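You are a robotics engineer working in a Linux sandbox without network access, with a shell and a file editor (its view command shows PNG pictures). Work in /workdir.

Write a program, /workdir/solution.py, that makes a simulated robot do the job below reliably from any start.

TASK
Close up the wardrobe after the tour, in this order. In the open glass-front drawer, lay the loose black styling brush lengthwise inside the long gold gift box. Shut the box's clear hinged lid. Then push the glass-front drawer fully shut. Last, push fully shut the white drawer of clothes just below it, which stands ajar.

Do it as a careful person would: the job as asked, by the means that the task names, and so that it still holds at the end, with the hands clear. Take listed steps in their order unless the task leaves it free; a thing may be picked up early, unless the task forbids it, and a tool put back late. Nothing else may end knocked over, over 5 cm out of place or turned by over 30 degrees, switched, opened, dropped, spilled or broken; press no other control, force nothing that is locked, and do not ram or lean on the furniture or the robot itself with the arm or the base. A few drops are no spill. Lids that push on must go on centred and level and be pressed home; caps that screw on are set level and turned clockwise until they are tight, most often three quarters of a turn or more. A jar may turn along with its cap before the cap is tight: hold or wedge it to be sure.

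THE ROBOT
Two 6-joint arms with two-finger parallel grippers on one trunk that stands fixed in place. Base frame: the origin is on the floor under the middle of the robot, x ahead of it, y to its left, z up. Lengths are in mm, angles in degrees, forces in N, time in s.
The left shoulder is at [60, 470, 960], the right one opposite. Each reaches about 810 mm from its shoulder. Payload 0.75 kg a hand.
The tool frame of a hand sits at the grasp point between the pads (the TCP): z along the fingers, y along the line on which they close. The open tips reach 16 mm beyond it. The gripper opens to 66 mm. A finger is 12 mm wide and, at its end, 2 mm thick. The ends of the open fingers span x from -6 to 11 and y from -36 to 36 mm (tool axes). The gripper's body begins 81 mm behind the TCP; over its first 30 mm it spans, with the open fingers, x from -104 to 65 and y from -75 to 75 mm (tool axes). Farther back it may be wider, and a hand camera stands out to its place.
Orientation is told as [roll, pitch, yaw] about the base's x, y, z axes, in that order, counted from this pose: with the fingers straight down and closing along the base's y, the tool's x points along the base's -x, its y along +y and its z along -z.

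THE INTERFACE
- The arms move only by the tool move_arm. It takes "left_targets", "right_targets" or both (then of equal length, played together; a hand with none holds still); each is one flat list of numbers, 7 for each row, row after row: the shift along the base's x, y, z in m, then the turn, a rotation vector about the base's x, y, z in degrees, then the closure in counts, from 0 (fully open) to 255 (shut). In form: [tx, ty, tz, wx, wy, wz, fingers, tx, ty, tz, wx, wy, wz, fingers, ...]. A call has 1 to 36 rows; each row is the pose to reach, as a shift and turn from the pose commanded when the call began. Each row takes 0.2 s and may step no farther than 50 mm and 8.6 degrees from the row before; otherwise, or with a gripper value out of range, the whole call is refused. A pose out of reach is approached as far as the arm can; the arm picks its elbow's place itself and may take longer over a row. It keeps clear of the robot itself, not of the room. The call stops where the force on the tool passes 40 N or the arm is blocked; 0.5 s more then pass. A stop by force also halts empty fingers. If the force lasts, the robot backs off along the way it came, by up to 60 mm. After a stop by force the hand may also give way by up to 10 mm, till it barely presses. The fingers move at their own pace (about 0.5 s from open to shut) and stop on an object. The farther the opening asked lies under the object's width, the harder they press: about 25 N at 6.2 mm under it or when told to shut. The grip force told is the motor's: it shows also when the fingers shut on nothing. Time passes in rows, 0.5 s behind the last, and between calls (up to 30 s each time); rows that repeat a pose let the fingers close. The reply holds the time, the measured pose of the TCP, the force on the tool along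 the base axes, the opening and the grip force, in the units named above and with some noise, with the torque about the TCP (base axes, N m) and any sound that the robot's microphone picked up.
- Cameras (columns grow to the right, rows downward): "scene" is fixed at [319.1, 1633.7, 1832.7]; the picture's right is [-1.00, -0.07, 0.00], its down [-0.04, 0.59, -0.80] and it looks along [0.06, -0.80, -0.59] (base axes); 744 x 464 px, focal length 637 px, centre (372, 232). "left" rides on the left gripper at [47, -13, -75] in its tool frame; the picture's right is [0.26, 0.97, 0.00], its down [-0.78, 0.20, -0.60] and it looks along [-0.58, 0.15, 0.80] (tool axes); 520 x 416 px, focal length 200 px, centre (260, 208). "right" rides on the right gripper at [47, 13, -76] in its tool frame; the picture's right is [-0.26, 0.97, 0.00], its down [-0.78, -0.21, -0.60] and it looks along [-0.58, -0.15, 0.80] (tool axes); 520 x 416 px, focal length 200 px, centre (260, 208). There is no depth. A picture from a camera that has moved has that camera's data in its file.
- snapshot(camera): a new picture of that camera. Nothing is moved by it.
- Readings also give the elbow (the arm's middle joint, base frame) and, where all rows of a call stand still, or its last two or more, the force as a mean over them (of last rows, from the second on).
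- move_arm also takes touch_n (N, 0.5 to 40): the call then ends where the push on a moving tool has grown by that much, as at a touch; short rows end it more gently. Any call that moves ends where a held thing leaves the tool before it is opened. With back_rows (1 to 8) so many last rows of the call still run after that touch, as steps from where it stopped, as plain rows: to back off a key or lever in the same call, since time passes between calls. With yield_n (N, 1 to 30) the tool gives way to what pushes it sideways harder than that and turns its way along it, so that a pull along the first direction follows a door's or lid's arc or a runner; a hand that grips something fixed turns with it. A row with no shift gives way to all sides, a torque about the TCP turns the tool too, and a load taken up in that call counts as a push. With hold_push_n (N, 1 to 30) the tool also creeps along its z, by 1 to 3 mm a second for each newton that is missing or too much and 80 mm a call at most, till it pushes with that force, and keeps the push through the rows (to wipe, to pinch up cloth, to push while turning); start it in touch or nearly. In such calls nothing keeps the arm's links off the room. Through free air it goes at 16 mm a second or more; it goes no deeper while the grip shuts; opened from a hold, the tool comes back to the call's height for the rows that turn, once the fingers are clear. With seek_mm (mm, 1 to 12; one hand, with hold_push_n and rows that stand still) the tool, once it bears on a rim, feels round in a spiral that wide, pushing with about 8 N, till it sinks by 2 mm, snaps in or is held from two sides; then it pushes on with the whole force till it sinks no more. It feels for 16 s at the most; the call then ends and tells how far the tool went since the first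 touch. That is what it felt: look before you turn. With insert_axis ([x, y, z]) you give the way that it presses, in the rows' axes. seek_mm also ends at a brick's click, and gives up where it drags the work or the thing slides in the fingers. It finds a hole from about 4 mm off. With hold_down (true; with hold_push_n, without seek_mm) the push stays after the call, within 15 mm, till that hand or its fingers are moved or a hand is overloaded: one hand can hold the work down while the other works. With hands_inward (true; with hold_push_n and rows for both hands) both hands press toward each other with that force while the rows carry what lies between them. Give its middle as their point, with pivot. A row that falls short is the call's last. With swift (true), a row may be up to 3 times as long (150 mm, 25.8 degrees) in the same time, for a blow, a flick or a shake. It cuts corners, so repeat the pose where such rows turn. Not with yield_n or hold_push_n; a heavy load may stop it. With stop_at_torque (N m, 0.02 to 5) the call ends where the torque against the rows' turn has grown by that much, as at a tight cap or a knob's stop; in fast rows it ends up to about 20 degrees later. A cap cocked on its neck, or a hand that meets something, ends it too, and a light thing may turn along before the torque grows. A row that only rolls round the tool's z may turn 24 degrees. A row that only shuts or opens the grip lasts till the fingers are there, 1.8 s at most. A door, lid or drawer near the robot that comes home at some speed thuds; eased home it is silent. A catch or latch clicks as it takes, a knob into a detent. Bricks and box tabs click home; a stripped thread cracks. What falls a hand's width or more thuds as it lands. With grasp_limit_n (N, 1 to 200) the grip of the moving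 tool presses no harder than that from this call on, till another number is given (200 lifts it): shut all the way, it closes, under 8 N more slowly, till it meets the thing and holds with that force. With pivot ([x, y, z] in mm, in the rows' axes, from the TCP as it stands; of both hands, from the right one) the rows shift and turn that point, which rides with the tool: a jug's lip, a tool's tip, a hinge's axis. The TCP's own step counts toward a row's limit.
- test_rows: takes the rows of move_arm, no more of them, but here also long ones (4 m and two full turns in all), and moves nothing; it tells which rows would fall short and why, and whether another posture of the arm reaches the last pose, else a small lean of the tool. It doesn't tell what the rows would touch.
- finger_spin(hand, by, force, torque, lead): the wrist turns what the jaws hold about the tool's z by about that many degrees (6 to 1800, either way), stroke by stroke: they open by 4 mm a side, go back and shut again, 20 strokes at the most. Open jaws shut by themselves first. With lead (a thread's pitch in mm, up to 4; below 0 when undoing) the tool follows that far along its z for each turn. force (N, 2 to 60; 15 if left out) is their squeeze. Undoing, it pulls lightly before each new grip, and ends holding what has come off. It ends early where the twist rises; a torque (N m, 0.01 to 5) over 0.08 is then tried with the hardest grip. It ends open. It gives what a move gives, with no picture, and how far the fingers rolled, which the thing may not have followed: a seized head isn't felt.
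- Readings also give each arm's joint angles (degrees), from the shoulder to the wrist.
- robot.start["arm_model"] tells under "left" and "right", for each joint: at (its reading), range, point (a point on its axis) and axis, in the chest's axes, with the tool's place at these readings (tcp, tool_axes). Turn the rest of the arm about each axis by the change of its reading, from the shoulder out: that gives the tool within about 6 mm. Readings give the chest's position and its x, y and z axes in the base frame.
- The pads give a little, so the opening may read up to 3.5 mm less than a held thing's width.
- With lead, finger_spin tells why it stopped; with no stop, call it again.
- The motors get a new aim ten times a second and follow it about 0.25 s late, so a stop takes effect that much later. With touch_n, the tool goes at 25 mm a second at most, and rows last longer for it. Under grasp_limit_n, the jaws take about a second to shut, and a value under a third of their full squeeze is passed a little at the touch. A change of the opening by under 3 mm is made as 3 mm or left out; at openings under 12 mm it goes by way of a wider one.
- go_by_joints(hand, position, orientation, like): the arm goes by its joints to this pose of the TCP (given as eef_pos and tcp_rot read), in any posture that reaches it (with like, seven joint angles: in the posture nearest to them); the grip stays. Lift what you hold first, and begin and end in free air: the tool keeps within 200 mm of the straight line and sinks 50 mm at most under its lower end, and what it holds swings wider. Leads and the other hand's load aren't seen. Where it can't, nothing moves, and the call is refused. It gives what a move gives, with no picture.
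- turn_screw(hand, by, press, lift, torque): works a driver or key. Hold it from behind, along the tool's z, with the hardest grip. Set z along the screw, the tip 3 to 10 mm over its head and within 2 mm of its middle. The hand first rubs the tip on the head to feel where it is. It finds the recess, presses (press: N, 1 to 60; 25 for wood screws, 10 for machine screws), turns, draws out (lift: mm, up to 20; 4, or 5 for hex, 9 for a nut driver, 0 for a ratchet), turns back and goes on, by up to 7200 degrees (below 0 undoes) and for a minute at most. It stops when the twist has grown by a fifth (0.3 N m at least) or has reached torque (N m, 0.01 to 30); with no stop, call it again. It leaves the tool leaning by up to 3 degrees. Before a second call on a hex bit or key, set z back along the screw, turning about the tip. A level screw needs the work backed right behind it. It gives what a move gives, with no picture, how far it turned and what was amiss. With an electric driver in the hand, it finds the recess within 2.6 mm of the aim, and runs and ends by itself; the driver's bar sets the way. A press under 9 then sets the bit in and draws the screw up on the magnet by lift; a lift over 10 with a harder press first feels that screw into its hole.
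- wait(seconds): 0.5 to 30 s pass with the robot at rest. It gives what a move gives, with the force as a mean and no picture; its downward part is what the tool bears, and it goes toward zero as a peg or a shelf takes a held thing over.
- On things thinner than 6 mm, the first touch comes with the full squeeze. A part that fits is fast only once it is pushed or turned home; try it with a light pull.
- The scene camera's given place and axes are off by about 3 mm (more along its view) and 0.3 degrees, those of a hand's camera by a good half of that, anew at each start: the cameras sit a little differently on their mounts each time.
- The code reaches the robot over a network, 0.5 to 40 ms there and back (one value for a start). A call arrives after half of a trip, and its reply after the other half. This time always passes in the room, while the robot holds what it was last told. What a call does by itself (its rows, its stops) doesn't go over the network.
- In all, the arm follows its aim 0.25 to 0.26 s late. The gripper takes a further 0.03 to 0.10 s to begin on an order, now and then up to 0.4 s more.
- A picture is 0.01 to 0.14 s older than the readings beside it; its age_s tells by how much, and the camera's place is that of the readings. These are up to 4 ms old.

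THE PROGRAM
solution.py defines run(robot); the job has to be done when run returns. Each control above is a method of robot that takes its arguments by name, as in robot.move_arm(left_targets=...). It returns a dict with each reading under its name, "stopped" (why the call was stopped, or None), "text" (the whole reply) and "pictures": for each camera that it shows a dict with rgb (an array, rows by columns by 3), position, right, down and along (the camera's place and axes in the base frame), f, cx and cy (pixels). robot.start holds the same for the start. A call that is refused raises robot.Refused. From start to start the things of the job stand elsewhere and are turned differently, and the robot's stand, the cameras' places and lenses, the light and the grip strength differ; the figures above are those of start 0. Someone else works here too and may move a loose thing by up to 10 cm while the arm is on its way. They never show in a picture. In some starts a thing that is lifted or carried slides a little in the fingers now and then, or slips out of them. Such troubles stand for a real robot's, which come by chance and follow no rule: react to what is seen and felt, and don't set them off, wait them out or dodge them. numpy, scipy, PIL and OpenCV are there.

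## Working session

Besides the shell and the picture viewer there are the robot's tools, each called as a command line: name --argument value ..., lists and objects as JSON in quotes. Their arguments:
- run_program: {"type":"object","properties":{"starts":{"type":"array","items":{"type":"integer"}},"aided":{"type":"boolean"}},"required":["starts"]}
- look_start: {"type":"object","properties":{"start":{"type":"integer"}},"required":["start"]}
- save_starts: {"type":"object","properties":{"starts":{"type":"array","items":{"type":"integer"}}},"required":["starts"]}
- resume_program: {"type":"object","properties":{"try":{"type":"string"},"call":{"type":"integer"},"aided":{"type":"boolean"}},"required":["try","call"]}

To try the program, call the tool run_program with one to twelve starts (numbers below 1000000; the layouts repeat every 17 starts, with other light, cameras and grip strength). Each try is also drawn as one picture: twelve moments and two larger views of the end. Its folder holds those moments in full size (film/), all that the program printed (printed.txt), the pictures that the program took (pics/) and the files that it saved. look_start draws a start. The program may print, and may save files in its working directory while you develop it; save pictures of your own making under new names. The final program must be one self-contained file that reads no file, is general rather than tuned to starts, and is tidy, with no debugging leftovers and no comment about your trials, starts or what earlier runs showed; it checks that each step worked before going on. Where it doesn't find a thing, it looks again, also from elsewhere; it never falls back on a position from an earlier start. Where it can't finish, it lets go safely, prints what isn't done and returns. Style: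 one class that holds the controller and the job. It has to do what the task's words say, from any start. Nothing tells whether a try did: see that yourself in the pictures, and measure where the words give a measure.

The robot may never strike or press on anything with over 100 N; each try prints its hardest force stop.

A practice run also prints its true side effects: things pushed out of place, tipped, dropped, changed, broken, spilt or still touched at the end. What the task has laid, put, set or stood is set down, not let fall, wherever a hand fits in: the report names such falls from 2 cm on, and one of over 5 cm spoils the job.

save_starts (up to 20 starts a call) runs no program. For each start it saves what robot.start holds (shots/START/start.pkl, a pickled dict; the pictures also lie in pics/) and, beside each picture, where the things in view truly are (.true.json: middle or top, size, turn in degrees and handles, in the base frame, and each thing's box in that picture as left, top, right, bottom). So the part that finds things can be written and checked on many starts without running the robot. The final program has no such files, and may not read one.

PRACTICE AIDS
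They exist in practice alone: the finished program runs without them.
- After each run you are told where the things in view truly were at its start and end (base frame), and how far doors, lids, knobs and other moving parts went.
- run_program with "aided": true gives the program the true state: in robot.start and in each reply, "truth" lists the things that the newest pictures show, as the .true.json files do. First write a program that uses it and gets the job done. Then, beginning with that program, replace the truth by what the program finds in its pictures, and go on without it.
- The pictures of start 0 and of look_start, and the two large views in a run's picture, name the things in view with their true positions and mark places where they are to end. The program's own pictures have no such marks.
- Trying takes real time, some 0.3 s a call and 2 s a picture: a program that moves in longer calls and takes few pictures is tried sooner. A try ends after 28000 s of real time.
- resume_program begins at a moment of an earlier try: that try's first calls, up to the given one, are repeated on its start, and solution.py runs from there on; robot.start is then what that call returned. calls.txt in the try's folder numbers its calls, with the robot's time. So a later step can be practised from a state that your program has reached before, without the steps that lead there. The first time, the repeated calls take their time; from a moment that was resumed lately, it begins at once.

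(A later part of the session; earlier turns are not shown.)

```bash
cd /workdir && cat mk.sh && cat head.py
```

```text
cat head.py body.py dev.py $1 > solution.py
"""Lays the styling brush in the gift box, shuts the box's lid and pushes both drawers home.

Poses are 4 x 4 matrices in mm. Unless named otherwise they are given in the drawer's frame: x (u) points into
the wardrobe from the glass front, y (v) runs along the glass to the left, z is the height over the room's floor.
"""
import contextlib
import itertools

import cv2
import numpy as np
from numpy.linalg import inv, norm


def twist(values):
    """Pose from a shift and a rotation vector in degrees."""
    T = np.eye(4)
    T[:3, 3] = values[:3]
    T[:3, :3] = cv2.Rodrigues(np.radians(np.array(values[3:], float)))[0]
    return T


def frame(position=(0, 0, 0), **turns):
    """Pose at a position, turned about its own axes in the order named."""
    T = twist([*position, 0, 0, 0])
    for axis, angle in turns.items():
        T = T @ twist([0, 0, 0, *np.eye(3)['xyz'.index(axis)] * angle])
    return T


def rotvec(T):
    return np.degrees(cv2.Rodrigues(np.ascontiguousarray(T[:3, :3]))[0].ravel())


def step_between(a, b):
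    """Shift and rotation vector, in the outer axes, that take pose a to pose b."""
    return np.r_[b[:3, 3] - a[:3, 3], rotvec(b[:3, :3] @ a[:3, :3].T)]


def stepped(T, step):
    moved = twist([0, 0, 0, *step[3:]]) @ T
    moved[:3, 3] = T[:3, 3] + step[:3]
    return moved


def raised(T, by):
    return frame((0, 0, by)) @ T


def at_height(T, z):
    return raised(T, z - T[2, 3])


def carry(T, points):
    return np.asarray(points, float) @ T[:3, :3].T + T[:3, 3]


def yaw_of(T):
    return np.degrees(np.arctan2(T[1, 0], T[0, 0]))


def outline(stations):
    """Closed outline from one of its two mirrored halves."""
    half = np.array(stations, float)
    return np.vstack([half * (1, -1, 1), half[::-1], half[:1] * (1, -1, 1)])


def edge(corners, channel, side, bleed, spacing=8.0, weight=1.0):
    """Samples along a polyline: point, tangent, way to the side where the channel is high, channel, weight,
    and by how many pixels that side bleeds over the edge in a picture."""
    rows = []
    for a, b in zip(np.array(corners[:-1], float), np.array(corners[1:], float)):
        count = max(1, round(norm(b - a) / spacing))
        tangent = (b - a) / norm(b - a)
        high = side * np.cross(tangent, (0, 0, 1))
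        rows += [[*(a + (b - a) * (i + 0.5) / count), *tangent, *high, channel, weight, bleed] for i in range(count)]
    return np.array(rows)


# Picture channels.
LIGHT, GOLD, PINK, TEAL = range(4)

# The wardrobe.
FLOOR = 686.0
GLASS_TOP = 838.0
GLASS_CONTRAST = 0.02
CABINET = 362.0
LOW_DRAWER_AJAR = 90.0
BOX_CORNER_V = -334.0
MIDDLE = 100.0
FAR = 2000.0
WALLS = [0, 2, 3]
OBSTACLES = np.array([
    [(-FAR, -FAR, 0), (3, FAR, GLASS_TOP)],
    [(0, -FAR, 0), (FAR, FAR, FLOOR - 10)],
    [(CABINET, -FAR, 0), (FAR, FAR, FAR)],
    [(0, -FAR, 0), (FAR, -450, 812)],
    [(188, -FAR, 0), (FAR, 0, 772)],
    [(188, 0, 0), (FAR, FAR, 762)],
    [(225, 100, 0), (FAR, FAR, 803)],
    [(140, 225, 0), (FAR, FAR, 732)],
    [(0, 355, 0), (FAR, FAR, 772)]])

# The box: origin in the middle of its rim, x toward the hinge.
RIM = 748.0
BOX_FLOOR = -42.0
HINGE = np.array([47.0, 0.0, 1.0])
LID = 94.0
LID_OPEN = 130.0
BOX_ROOM = (95.0, 110.0)
BOX_BLOCKS = np.array([
    [(-53, -112, -FAR), (-45, 112, -4)],
    [(45, -112, -FAR), (53, 112, -4)],
    [(-53, -114, -FAR), (53, -105, -4)],
    [(-53, 105, -FAR), (53, 114, -4)],
    [(60, -112, -FAR), (110, 112, 35)],
    [(85, -112, -FAR), (110, 112, 75)]])
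BOX_EDGES = np.vstack(
    [edge([(43.3 * s, -105 * s, 0), (43.3 * s, 105 * s, 0)], GOLD, 1, 0.6) for s in (-1, 1)]
    + [edge([(40 * s, 106.7 * s, 0), (-40 * s, 106.7 * s, 0)], LIGHT, 1, 0.7, 10, 0.5) for s in (-1, 1)]
    + [edge([(a + s, 108.6 * s, 0), (a - s, 108.6 * s, 0)], GOLD, -1, 0.6, weight=3) for a in (-45.5, 46) for s in (-1, 1)])

# The brush: origin in its middle, x from the head to the handle.
BRUSH_HALF_HEIGHT = 19.0
BRUSH_Z = FLOOR + BRUSH_HALF_HEIGHT
BRUSH_HEAD = (-21.0, 0.0, 6.0)
BESIDE_NECK = np.array([19.0, 18.0, 1.0])
BESIDE_HEAD = np.array([-35.0, 31.0, 19.0])
PUSH = 38.0
EDGEWISE = 41.0
CARRY = 22.0
BRUSH_OUTLINE = outline([(-97, 10, 6), (-79.3, 21.7, 6), (-49.3, 26.8, 6), (-14, 24, 6),
                         (13, 12.6, 4.8), (30.5, 9.9, 4.8), (80.4, 11.6, 4.5), (97, 7, 4.5)])
STRIPE = outline([(-74.3, 1.5, 17.6), (-71, 3.8, 17.6), (-46, 5.5, 19), (-15.8, 4.1, 17.8), (-12.2, 1.5, 17.8)])
STRIPE_EDGES = edge(STRIPE, PINK, -1, 1.2, 4)
STRIPE_EDGES[:, 10] += 3 * np.abs(STRIPE_EDGES[:, 6])
BRUSH_EDGES = np.vstack([edge(BRUSH_OUTLINE, LIGHT, 1, -0.6, 6), STRIPE_EDGES])
TUMBLED_Z = BRUSH_Z - 9
TUMBLED_EDGES = [edge(corners, LIGHT, 1, -0.6, 6)
                 for corners in (carry(frame((0, 0, -4), y=5), BRUSH_OUTLINE), BRUSH_OUTLINE * (1, 0.66, 1) + (0, 0, 9))]
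ASKEW = [(725, 0), (770, 0), (727, 17), (727, -17), (748, 14), (748, -14), (742, 28), (742, -28)]

# The hand, in its tool frame.
DOWN = frame(y=180)
OPEN = 66.0
EMPTY = 6.0
WRIST = 200.0
FINGER = np.array([(x, y, z) for z, thick, xs in ((16, 2, (-3, 7)), (-7, 11, (-12, 10)), (-30, 20, (-22, 14)),
                                                  (-52, 24, (-31, 24)), (-81, 24, (-31, 24)))
                   for x in xs for y in (0, thick)], float)
BODY = np.array(
    [(x, y, z) for x in (-27, 22) for y in range(-75, 76, 15) for z in (-81, -94, -107)]
    + [(x, y, z) for x, z in ((47, -71), (65, -81), (57, -95)) for y in (-28, 0, 28)]
    + [(x, y, z) for x, z in ((-50, -84), (-75, -87), (-102, -90), (-111, -114), (-90, -135)) for y in (-21, 21)]
    + [(x, y, z) for x in (-35, 35) for y in (-35, 35) for z in (-140, -170, -200)], float)

# The arm.
JOINTS = [0, 1, 3, 4, 5, 6]
JOINT_FRICTION = np.array([0.17, 0.95, 0.52, 0.23, 0.27, 0.17])
JOINT_MARGIN = np.array([10, 3, 8, 20, 6, 8])
MAX_STRETCH = 568.0
MIN_WRIST_BEND = 16.0
TRAVEL_HEIGHT = 890.0
SIDE = {'left': 1, 'right': -1}
LOOKOUT = frame((235, 0, 1000), y=10) @ DOWN
REST = {'left': frame((290, 430, 1020)) @ DOWN, 'right': frame((270, -400, 1020)) @ DOWN}


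class Unfinished(Exception):
    """A step of the job could not be done."""


class Slipped(Exception):
    """The brush is no longer between the fingers."""
```

```bash
cd /workdir && sed -n 1,480p body.py
```

```text
class WardrobeJob:
    def __init__(self, robot):
        self.robot = robot
        self.reading = robot.start
        chest = np.array(robot.start['chest position'])
        self.chains = {}
        for hand in REST:
            model = robot.start['arm_model'][hand]
            axes = np.array(model['axis'])[JOINTS]
            tool = frame(model['tcp'] + chest)
            tool[:3, :3] = np.array(model['tool_axes']).T
            self.chains[hand] = dict(
                at=np.array(model['at'])[JOINTS], limits=np.array(model['range'])[JOINTS],
                points=np.array(model['point'])[JOINTS] + chest, axes=axes / norm(axes, axis=1, keepdims=True),
                tool=twist([*tool[:3, 3], *rotvec(tool)]))
        self.slack = {hand: np.zeros(6) for hand in REST}
        self.opening = {hand: OPEN for hand in REST}
        self.offset = {hand: np.zeros(6) for hand in REST}
        self.drawer = np.eye(4)
        self.offset_at_box = np.zeros(6)
        self.brush_edges = BRUSH_EDGES
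        self.clicked = self.askew = self.tumbled = False
        self.box = self.brush = self.held = self.flush = None

    # ---------------------------------------------------------------- kinematics

    def forward(self, hand, q):
        """Tool pose in the base frame, and its Jacobian per degree."""
        chain = self.chains[hand]
        T, axes, points = np.eye(4), [], []
        for axis, point, angle in zip(chain['axes'], chain['points'], q - chain['at']):
            axes.append(T[:3, :3] @ axis)
            points.append(carry(T, point))
            link = twist([0, 0, 0, *axis * angle])
            link[:3, 3] = point - link[:3, :3] @ point
            T = T @ link
        T = T @ chain['tool']
        return T, np.vstack([np.radians(np.cross(axes, T[:3, 3] - points)).T, np.transpose(axes)])

    def solve(self, hand, goal, q):
        q = np.array(q, float)
        for _ in range(30):
            T, J = self.forward(hand, q)
            miss = step_between(T, goal)
            if np.abs(miss).max() < 0.01:
                break
            change = np.linalg.solve(J.T @ J + 1e-3 * np.eye(6), J.T @ miss)
            q += change * min(1, 20 / np.abs(change).max())
        return q

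    def wrist_from_shoulder(self, hand, goal):
        return carry(self.drawer @ goal, (0, 0, -WRIST)) - self.chains[hand]['points'][1]

    def posture(self, hand, goal):
        """Elbow-up joint angles for a goal."""
        way = self.wrist_from_shoulder(hand, goal)
        goal = self.drawer @ goal
        q = np.array([np.degrees(np.arctan2(way[1], way[0])) * self.chains[hand]['axes'][0, 2], 30, 90, 0, 60, 0])
        T, J = self.forward(hand, q)
        q[5] = yaw_of(inv(T) @ goal) * (J[3:, 5] @ T[:3, 2])
        q = self.solve(hand, goal, q)
        if abs((q[3] + 180) % 360 - 180) > 90:
            q = q * (1, 1, 1, 1, -1, 1) + (0, 0, 0, 180, 0, 180)
        return (q + 180) % 360 - 180

    def reaches(self, hand, *goals, stretch=MAX_STRETCH, bend=1):
        """Whether the arm gets to all goals, off full stretch and its joints' ends, the wrist bent down (1) or up (-1)."""
        low, high = self.chains[hand]['limits'].T
        return (all(norm(self.wrist_from_shoulder(hand, goal)) < stretch for goal in goals)
                and all(((low + JOINT_MARGIN < q) & (q < high - JOINT_MARGIN)).all() and q[4] * bend > MIN_WRIST_BEND
                        for q in (self.posture(hand, goal) for goal in goals)))

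    @staticmethod
    def fingers(opening):
        return [(FINGER + (0, opening / 2, 0)) * (1, side, 1) for side in (-1, 1)]

    def clearance(self, goal, opening=OPEN, blocks=None):
        """Least distance from the hand at a goal to some blocks; by default, to the drawer and what is kept in it."""
        points = carry(goal, np.vstack([BODY, *self.fingers(opening)]))
        if blocks is None:
            blocks = np.vstack([OBSTACLES, BOX_BLOCKS + self.box[:3, 3]])
        beyond = np.maximum(blocks[:, None, 0] - points, points - blocks[:, None, 1])
        return (norm(np.maximum(beyond, 0), axis=2) + np.minimum(beyond.max(2), 0)).min()

    # ---------------------------------------------------------------- motion

    def read_pose(self, hand):
        roll, pitch, yaw = self.reading[hand + '_tcp_rot']
        return frame(self.reading[hand + '_eef_pos'], z=yaw, y=pitch, x=roll) @ DOWN

    def tool(self, hand):
        """Where the tool is, corrected by what its camera last saw."""
        return stepped(inv(self.drawer) @ self.read_pose(hand), self.offset[hand])

    def joints(self, hand):
        return self.solve(hand, self.read_pose(hand), np.array(self.reading[hand + '_joint angles'])[JOINTS])

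    def send(self, hand, steps, **options):
        closure = round(255 * (1 - np.clip(self.opening[hand] / OPEN, 0, 1)))
        rows = [float(value) for step in steps for value in (*step[:3] / 1000, *step[3:], closure)]
        self.reading = self.robot.move_arm(**{hand + '_targets': rows}, **options)
        self.clicked |= any(line.startswith('heard') and 'click' in line for line in self.reading['text'].splitlines())
        if self.held is not None and (self.reading['left_width'] < EMPTY or 'left the tool' in str(self.reading['stopped'])):
            self.brush, self.held = self.tool('left') @ self.held, None
            raise Slipped
        return not self.reading['stopped']

    def move(self, hand, *goals, speed=150, **options):
        """Straight moves through the goals, each joint led by its friction. False if the move was stopped."""
        path = [self.read_pose(hand)]
        for goal in goals:
            start = path[-1]
            step = step_between(start, self.drawer @ stepped(goal, -self.offset[hand]))
            count = int(max(1, np.ceil(norm(step[:3]) * 5 / speed), np.ceil(norm(step[3:]) / 6.5)))
            path += [stepped(start, step * (i + 1) / count) for i in range(count)]
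        for first in range(1, len(path), 24):
            q = before = self.joints(hand)
            slack = self.slack[hand]
            aims = [self.forward(hand, q + slack)[0]]
            for pose in path[first:first + 24]:
                after = self.solve(hand, pose, q)
                q, slack = after, np.clip(slack + 12 * (after - q), -JOINT_FRICTION, JOINT_FRICTION)
                last = aims[-1]
                step = step_between(last, self.forward(hand, q + slack)[0])
                count = int(max(1, np.ceil(norm(step[:3]) / 48), np.ceil(norm(step[3:]) / 8.3)))
                aims += [stepped(last, step * (i + 1) / count) for i in range(count)]
            if not self.send(hand, [step_between(aims[0], aim) for aim in aims[1:37]], **options):
                self.slack[hand] = np.zeros(6)
                return False
            now = self.joints(hand)
            self.slack[hand] = np.where(np.abs(now - before) > 0.4, slack,
                                        np.clip(q + slack - now, -JOINT_FRICTION, JOINT_FRICTION))
        return True

    def distance(self, hand, goal):
        return norm(self.tool(hand)[:3, 3] - goal[:3, 3])

    def settle(self, hand, goal, within=1.5, speed=90):
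        """Moves to a goal and corrects until the readings agree with it. False if the way is blocked."""
        stops = 0
        for _ in range(5):
            stops += not self.move(hand, goal, speed=30 if stops else speed)
            if self.distance(hand, goal) < within or stops == 2:
                break
        return self.distance(hand, goal) < within + 4

    def travel(self, hand, goal, within=5.0, height=TRAVEL_HEIGHT):
        """Rises, crosses over to a goal, turning the way that the joints allow, and settles there."""
        self.offset[hand] = np.zeros(6)
        for speed in (180, 70, 50):
            now = self.tool(hand)
            start, end = (at_height(pose, max(pose[2, 3], height)) for pose in (now, goal))
            q0, q1 = self.solve(hand, self.drawer @ start, self.joints(hand)), self.posture(hand, end)
            path = [start] if now[2, 3] < height - 5 else []
            for share in np.linspace(0, 1, 2 + int(np.abs(q1 - q0).max() / 45))[1:]:
                pose = inv(self.drawer) @ self.forward(hand, q0 + share * (q1 - q0))[0]
                pose[:3, 3] = start[:3, 3] + share * (end - start)[:3, 3]
                path.append(pose)
            if self.move(hand, *path, speed=speed):
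                return self.distance(hand, goal) < within or self.settle(hand, goal, within)
        return False

    def swing(self, hand, goal):
        """Goes to a goal by the joints, which lets the wrist bend over to its other side."""
        pose = self.drawer @ goal @ inv(DOWN)
        angles = np.degrees([np.arctan2(pose[2, 1], pose[2, 2]), -np.arcsin(pose[2, 0]), np.arctan2(pose[1, 0], pose[0, 0])])
        after = self.posture(hand, goal)
        self.reading = self.robot.go_by_joints(hand=hand, position=pose[:3, 3].tolist(), orientation=angles.tolist(),
                                               like=np.insert(after, 2, 0).tolist())
        self.slack[hand] = np.clip(after - self.joints(hand), -JOINT_FRICTION, JOINT_FRICTION)

    def grip(self, opening, **options):
        self.opening['left'] = opening
        self.send('left', [np.zeros(6)] * 3, **options)

    def rest(self, hand):
        if norm(self.read_pose(hand)[:3, 3] - REST[hand][:3, 3]) > 60:
            self.travel(hand, inv(self.drawer) @ REST[hand], within=25)

    def take_turn(self, hand):
        """Gets the other hand out of this one's way."""
        self.rest('left' if hand == 'right' else 'right')

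    # ---------------------------------------------------------------- seeing

    @staticmethod
    def channels(rgb, glint):
        """Brightness and colour measures, freed from exposure, colour cast and bright lines up to glint pixels wide."""
        picture = rgb.astype(np.float32) + 4
        colours = picture[::4, ::4].reshape(-1, 3)
        level = colours.mean(1)
        colours = colours[(level >= np.percentile(level[level < 250], 40)) & (level < 250)]
        tints = np.log(colours / colours.mean(1, keepdims=True))
        cast = np.median(tints, 0)
        for radius in (0.12, 0.06, 0.04):
            near = np.abs(tints - cast).max(1) < radius
            cast = tints[near].mean(0) if near.any() else cast
        picture *= 130 / np.percentile(level, 85) / np.exp(cast)
        r, g, b = cv2.GaussianBlur(picture, (0, 0), 0.7).transpose(2, 0, 1)
        grey = (r + g + b) / 3
        light = np.log(grey + 10)
        yellow = 2.5 * (np.minimum(r, 1.1 * g) - b) / (grey + 60)
        pink = 5 * (r - g - np.abs(g - b) / 2) / (grey + 40)
        matt = cv2.morphologyEx(light, cv2.MORPH_OPEN, cv2.getStructuringElement(cv2.MORPH_ELLIPSE, (glint, glint)))
        return [matt, yellow + 0.5 * light, pink, np.clip((g - r) / (grey + 40), -0.04, 0.1)]

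    def look(self, camera):
        """A new picture, with the camera's pose; a hand's own fingers are blanked."""
        picture = self.robot.snapshot(camera=camera)['pictures'][camera]
        pose = frame(picture['position'])
        pose[:3, :3] = np.transpose([picture['right'], picture['down'], picture['along']])
        view = dict(maps=self.channels(picture['rgb'], 7 if camera in REST else 3), camera=inv(self.drawer) @ pose,
                    f=picture['f'], centre=np.array([picture['cx'], picture['cy']]))
        if camera in REST:
            view['camera'] = self.tool(camera) @ inv(self.read_pose(camera)) @ pose
            for finger in self.fingers(self.reading[camera + '_width']):
                view = self.hide(view, carry(self.tool(camera), finger))
        return view

    @staticmethod
    def project(view, points, shift=np.eye(4)):
        local = carry(inv(shift @ view['camera']), points)
        return view['centre'] + view['f'] * local[..., :2] / np.maximum(local[..., 2:], 1e-3)

    @staticmethod
    def sample(image, pixels):
        """Values at pixels; not a number outside the picture and where it is blanked."""
        where = np.clip(pixels, -9, 9999).astype(np.float32).reshape(-1, pixels.shape[-2], 2) - 0.5
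        return cv2.remap(image, where, None, cv2.INTER_LINEAR, borderValue=np.nan).reshape(pixels.shape[:-1])

    @staticmethod
    def hide(view, points):
        """The view with a convex body blanked."""
        local = carry(inv(view['camera']), points)
        front, behind = local[local[:, 2] > 5], local[local[:, 2] <= 5]
        local = np.vstack([front] + [a + (b - a) * (a[2] - 5) / (a[2] - b[2]) for a in front for b in behind])
        mask = np.zeros(view['maps'][LIGHT].shape, np.uint8)
        if len(local):
            corners = view['centre'] + view['f'] * local[:, :2] / local[:, 2:]
            cv2.fillConvexPoly(mask, cv2.convexHull(corners.astype(np.int32)), 1)
        mask = cv2.dilate(mask, np.ones((7, 7), np.uint8)) > 0
        return dict(view, maps=[np.where(mask, np.nan, image).astype(np.float32) for image in view['maps']])

    def search(self, view, edges, around, span, yaws, cell=2.0, gap=3.0):
        """Best place and yaw of an edge model round a pose, at that pose's height and slant, and its score from 0 to 1."""
        centre = around[:3, 3]
        slant = inv(frame(centre, z=yaw_of(around))) @ around
        pad = int((norm(edges[:, :3], axis=1).max() + 10) / cell)
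        half = (np.array(span) / cell).astype(int)
        us, vs = (c + cell * np.arange(-h - pad, h + pad + 1) for c, h in zip(centre, half))
        layers, flat = list(zip(edges[:, 9].astype(int), 6 * np.round(carry(slant, edges[:, :3])[:, 2] / 6))), {}
        for kind, z in set(layers):
            grid = np.stack(np.meshgrid(us, vs, [centre[2] + z], indexing='ij'), -1)[:, :, 0]
            flat[kind, z] = cv2.GaussianBlur(self.sample(view['maps'][kind], self.project(view, grid)), (3, 3), 0.7)
        n, m = 2 * half + 1
        best, score = None, -np.inf
        for yaw in yaws:
            high, low = np.round(carry(frame(z=yaw) @ slant, self.flanks(edges, gap))[..., :2] / cell).astype(int) + pad
            total = np.zeros((n, m), np.float32)
            for (a, b), (c, d), layer in zip(high, low, layers):
                total += np.nan_to_num(np.clip(flat[layer][a:a + n, b:b + m] - flat[layer][c:c + n, d:d + m], -0.4, 0.6))
            i, j = np.unravel_index(total.argmax(), total.shape)
            if total[i, j] > score:
                best, score = frame((us[i + pad], vs[j + pad], centre[2]), z=yaw) @ slant, total[i, j]
        return best, score / len(edges) / 0.6

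    @staticmethod
    def flanks(edges, gap):
        """Points on the high and on the low side of each edge sample."""
        return edges[:, :3] + np.array([gap, -gap])[:, None, None] * edges[:, 6:9]

    def find_glass(self, view, centre, span, yaws, length):
        """The greenish top edge of the glass: its pose, its contrast and the outermost points seen of it."""
        us, vs = np.arange(-span - 8, span + 8.5), np.arange(-length, length + 1, 4.0)
        grid = np.stack(np.meshgrid(us, vs, [0.0], indexing='ij'), -1)[:, :, 0]
        best = None, 0.0, ()
        for yaw in yaws:
            T = frame((*centre, GLASS_TOP), z=yaw)
            teal = self.sample(view['maps'][TEAL], self.project(view, carry(T, grid)))
            ridge = teal[8:-8] - np.maximum(teal[16:], teal[:-16])
            seen = np.isfinite(ridge)
            ridge = np.convolve(np.nansum(ridge, 1) / np.maximum(seen.sum(1), 50), np.ones(5) / 5, 'same')
            i = ridge.argmax()
            if ridge[i] > best[1] and seen[i].any():
                best = T @ frame((us[i + 8], 0, 0)), ridge[i], carry(T, grid[i + 8][seen[i]][[0, -1]])
        return best

    def sample_edges(self, view, edges, pixels):
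        """Each edge sample's own channel at its pixels, which lie along the last axis but one."""
        kinds, values = edges[:, 9].astype(int), np.zeros(pixels.shape[:-1])
        for kind in set(kinds):
            values[..., kinds == kind] = self.sample(view['maps'][kind], pixels[..., kinds == kind, :])
        return values

    def shake(self, view, edges, pose, spread):
        """Tries poses round a rough one, in an ever smaller cloud, and returns the one that matches best."""
        random = np.random.default_rng(0)
        pixel = norm(view['camera'][:3, 3] - pose[:3, 3]) / view['f']
        middle, cloud = np.zeros(6), np.diag(spread)
        for gap in (5, 4, 3, 3, 2.5, 2):
            sides = self.flanks(edges, gap * pixel)
            steps = middle + random.standard_normal((700, len(cloud))) @ cloud
            points = sides + steps[:, None, None, :3] + np.cross(np.radians(steps[:, None, None, 3:]), sides)
            high, low = self.sample_edges(view, edges, self.project(view, carry(pose, points))).transpose(1, 0, 2)
            contrast = np.clip(high - low, -0.3, 0.5)
            seen = np.maximum(np.isfinite(contrast) @ edges[:, 10], 0.3 * edges[:, 10].sum())
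            score = np.nan_to_num(contrast) @ edges[:, 10] / seen - 0.003 * ((steps / spread) ** 2).sum(1)
            best = steps[np.argsort(-score)[:25]]
            middle, cloud = best.mean(0), (best - best.mean(0)) * 0.25
        return pose @ twist(middle)

    def match_edges(self, view, edges, pixels, normals, reach):
        """How far along its normal each edge sample's step lies in the picture, and how strong it is."""
        offsets = np.arange(-np.ceil(reach.max()) - 2, np.ceil(reach.max()) + 2.1, 0.5)
        profile = self.sample_edges(view, edges, pixels + offsets[:, None, None] * normals).T
        rise = np.nan_to_num(profile[:, 6:] + profile[:, 5:-1] - profile[:, 1:-5] - profile[:, :-6]) / 2
        offsets = offsets[3:-3]
        away = np.abs(offsets / reach[:, None])
        peak = np.where(away <= 1, rise * np.exp(-0.3 * away ** 2), -np.inf)[:, 1:-1].argmax(1) + 1
        a, b, c = (rise[np.arange(len(edges)), peak + k] for k in (-1, 0, 1))
        between = 0.25 * np.clip((a - c) / np.minimum(a - 2 * b + c, -1e-6), -1, 1)
        return offsets[peak] + between + edges[:, 11], np.clip((b - 0.08) / 0.25, 0, 1)

    def fit(self, view, edges, coarse, expected, spread, pivot=np.eye(4), camera_spread=np.zeros(6), glass=()):
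        """Refines a thing's pose and the camera's together, each within its spread (mm and degrees).

        Returns the camera's correction, the thing's pose and, for each edge sample, whether the picture bears it out
        (not a number where it is out of view)."""
        sigma = np.r_[camera_spread, spread]
        free = np.diag(sigma)[sigma > 0]
        x = np.zeros(len(free))
        eye = view['camera'][:3, 3]

        def poses(x):
            steps = x @ free
            return pivot @ twist(steps[:6]) @ inv(pivot), expected @ twist(steps[6:])

        def pixels(shift, thing, by=0):
            return self.project(view, carry(thing, edges[:, :3] + by), shift)

        def misses(x):
            shift, thing = poses(x)
            (u, _, z), rays = carry(shift, eye), (np.reshape(glass, (-1, 3)) - eye) @ shift[:3, :3].T
            past_glass = (-u * rays[:, 2] - (GLASS_TOP - z) * rays[:, 0]) / np.hypot(rays[:, 0], rays[:, 2])
            return np.r_[((pixels(shift, thing) - targets) * normals).sum(1) * seen, past_glass]

        zoom = np.where(edges[:, 9] == PINK, 1.5 * max(1, view['f'] / norm(coarse[:3, 3] - eye)), 1)
        for stage, reach in enumerate([None, *np.geomspace(6 * zoom, 2, 6)]):
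            placed = poses(x) if stage else (np.eye(4), coarse)
            targets = pixels(*placed)
            along = pixels(*placed, edges[:, 3:6]) - targets
            normals = along[:, ::-1] * (1, -1) / (norm(along, axis=1, keepdims=True) + 1e-9)
            normals *= np.sign(((pixels(*placed, edges[:, 6:9]) - targets) * normals).sum(1, keepdims=True))
            seen = np.isfinite(self.sample(view['maps'][LIGHT], targets))
            found, strength = self.match_edges(view, edges, targets, normals, reach) if stage else (np.zeros(len(edges)), 0.1)
            targets = targets + found[:, None] * normals
            for _ in range(4):
                miss = misses(x)
                J = np.stack([misses(x + 1e-3 * e) - miss for e in np.eye(len(x))], 1) * 1e3
                weight = np.r_[edges[:, 10] * strength * seen, np.ones(len(glass))] / 2
                if stage:
                    weight /= (1 + (miss / (0.6 * np.r_[reach, np.full(len(glass), 4)])) ** 2) ** 2
                x -= np.linalg.solve(J.T @ (weight[:, None] * J) + np.eye(len(x)), J.T @ (weight * miss) + x)
        good = seen & (strength > 0.3) & (np.abs(miss[:len(edges)]) < 1.5)
        view['dbg'] = (pixels(*poses(x)), targets, seen, good, miss, normals, strength, glass)  # DEV
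        return *poses(x), np.where(seen, good, np.nan)

    @staticmethod
    def share(good):
        return np.nansum(good) / max(np.isfinite(good).sum(), 0.4 * len(good))

    def locate(self, hand, view, edges, expected, span, yaws, loose=0):
        """Finds a thing round its expected pose and corrects the hand's pose by it. None if it isn't seen.

        Its height and slant may differ from those expected by about loose (mm and degrees)."""
        rough, score = self.search(view, edges, expected, span, yaws)
        if score < 0.1:
            return None
        _, contrast, glass = self.find_glass(view, (0, view['camera'][1, 3]), 30, np.arange(-9, 9.1), 200)
        glass = glass if contrast > GLASS_CONTRAST else ()
        corrected, moved = self.offset[hand].any(), step_between(expected, rough)
        if norm(moved[:2]) > (12 if corrected else 22) or abs(moved[5]) > 9:
            expected, slide, turn = rough, 30, 10
        else:
            slide, turn = (7, 4) if len(glass) else (1.5 + loose / 8, 0.7)
        tool = self.tool(hand)
        rough = self.shake(view, edges, rough, [4, 4, 8 + loose / 2, 3, 3 + loose / 2, 2])
        shift, thing, good = self.fit(view, edges, rough, expected, [slide, slide, loose, 0, loose, turn],
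                                      tool @ frame((0, 0, -150)), np.repeat([6, 2.5], 3) / (2 if corrected else 1), glass)
        if self.share(good) < (0.4 if loose else 0.5):
            return None
        self.offset[hand] = step_between(stepped(tool, -self.offset[hand]), shift @ tool)
        view.update(camera=shift @ view['camera'], with_glass=len(glass) > 0)
        view.update(good=good)  # DEV
        return thing

    def see_box(self, hand, view, span=(60, 80)):
        box = self.locate(hand, view, BOX_EDGES, self.box, span, yaw_of(self.box) + np.arange(-24, 25, 3))
        if box is not None:
            self.box = box
        return box is not None

    def see_brush(self, view, wide=True):
        span, turn = ((110, 130), 30) if wide and not self.tumbled else ((16, 16), 9)
        yaws = yaw_of(self.brush) + np.arange(-turn, turn + 1, 3)
        if self.tumbled:
            self.brush_edges = max(TUMBLED_EDGES, key=lambda edges: self.search(view, edges, self.brush, span, yaws)[1])
        brush = self.locate('left', view, self.brush_edges, self.brush, span, yaws, loose=8 * self.askew + self.tumbled)
        if brush is not None:
            self.brush = brush
        return brush is not None

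    def spot_brush(self, view, v):
        """Looks for the brush round v: flat on the floor, or else askew on something or tumbled over."""
        def lie(z, pitch):
            return self.search(view, BRUSH_EDGES, frame((110, v, z), y=pitch), (100, 170), range(0, 360, 5))

        def at_box(pose):
            return carry(pose, BRUSH_OUTLINE)[:, 1].min() < self.box[1, 3] + 95

        self.brush, score = lie(BRUSH_Z, 0)
        self.askew, self.tumbled = False, score < 0.56
        if score < 0.67 or at_box(self.brush):
            other, other_score = max((lie(*way) for way in ASKEW), key=lambda found: found[1])
            self.note('lie', score, other_score)  # DEV
            if other_score - score > (-0.15 if at_box(self.brush) else 0.1 if at_box(other) else 0.2):
                self.brush, self.askew = other, True
                self.tumbled = self.search(view, STRIPE_EDGES, other, (12, 12), [yaw_of(other)])[1] < 0.25
        if self.tumbled and not self.askew:
            self.brush = at_height(self.brush, TUMBLED_Z)
        self.brush_edges = BRUSH_EDGES
        seen = self.see_brush(view, wide=False)
        if self.askew and not self.tumbled:
            self.brush_edges = STRIPE_EDGES
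        return seen

    def see_held(self, stripe_only=False):
        """Measures how the brush sits in the left hand. Returns the view with the brush blanked."""
        view, tool = self.look('left'), self.tool('left')
        self.brush = tool @ self.held
        edges = self.brush_edges[self.brush_edges[:, 9] == PINK] if stripe_only else self.brush_edges
        if len(edges):
            spread = [4, 1.5, 2, 3, 2, 2]
            _, self.brush, _ = self.fit(view, edges, self.shake(view, edges, self.brush, spread), self.brush, spread)
            self.held = inv(tool) @ self.brush
        for part in (BRUSH_OUTLINE[:, 0] <= 15, BRUSH_OUTLINE[:, 0] >= 12):
            view = self.hide(view, carry(self.brush, np.vstack([BRUSH_OUTLINE[part] + (0, 0, dz) for dz in (-14, 6)])))
        return view

    def brush_seated(self, view):
        """Whether a view in which the box was found shows the whole brush lying down in it."""
        edges, seat = self.brush_edges, raised(self.box, BOX_FLOOR + BRUSH_HALF_HEIGHT)
        rough, _ = self.search(view, edges, seat, (20, 30), yaw_of(self.box) + np.r_[75:106:5, 255:286:5])
        spread = [4, 4, 6, 3, 4, 3]
        _, brush, good = self.fit(view, edges, self.shake(view, edges, rough, spread), rough, spread)
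        ends = carry(inv(self.box) @ brush, [(-99, 0, 6), (99, 0, 6)])
        self.note('seated', self.share(good), ends)  # DEV
        return self.share(good) > 0.38 and (np.abs(ends[:, :2]) < (38, 106.5)).all() and ends[:, 2].max() < 0

    def see_glass(self):
        """How far in the glass front stands ahead of the left hand. None if it isn't seen."""
        glass, contrast, _ = self.find_glass(self.look('left'), self.tip()[:2] + (70, 0), 100, np.arange(-9, 9.1), 200)
        self.note('glass', glass, contrast)  # DEV
        return glass[0, 3] if contrast > GLASS_CONTRAST else None

    # ---------------------------------------------------------------- finding the drawer and the box

    def survey(self, camera):
        """Finds the glass front, which sets the drawer's frame, the box behind it and roughly the brush."""
        self.drawer = np.eye(4)
        if camera in REST:
            self.take_turn(camera)
            self.travel(camera, LOOKOUT, within=15)
        view = self.look(camera)
        glass, _, _ = self.find_glass(view, (280, 250), 130, np.arange(-14, 14.1, 0.5), 420)
        if glass is None:
            return False
        self.drawer = at_height(glass, 0)
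        view['camera'] = inv(self.drawer) @ view['camera']
        self.box, score = self.search(view, BOX_EDGES, frame((100, -250, RIM)), (70, 300), range(-9, 10, 3))
```

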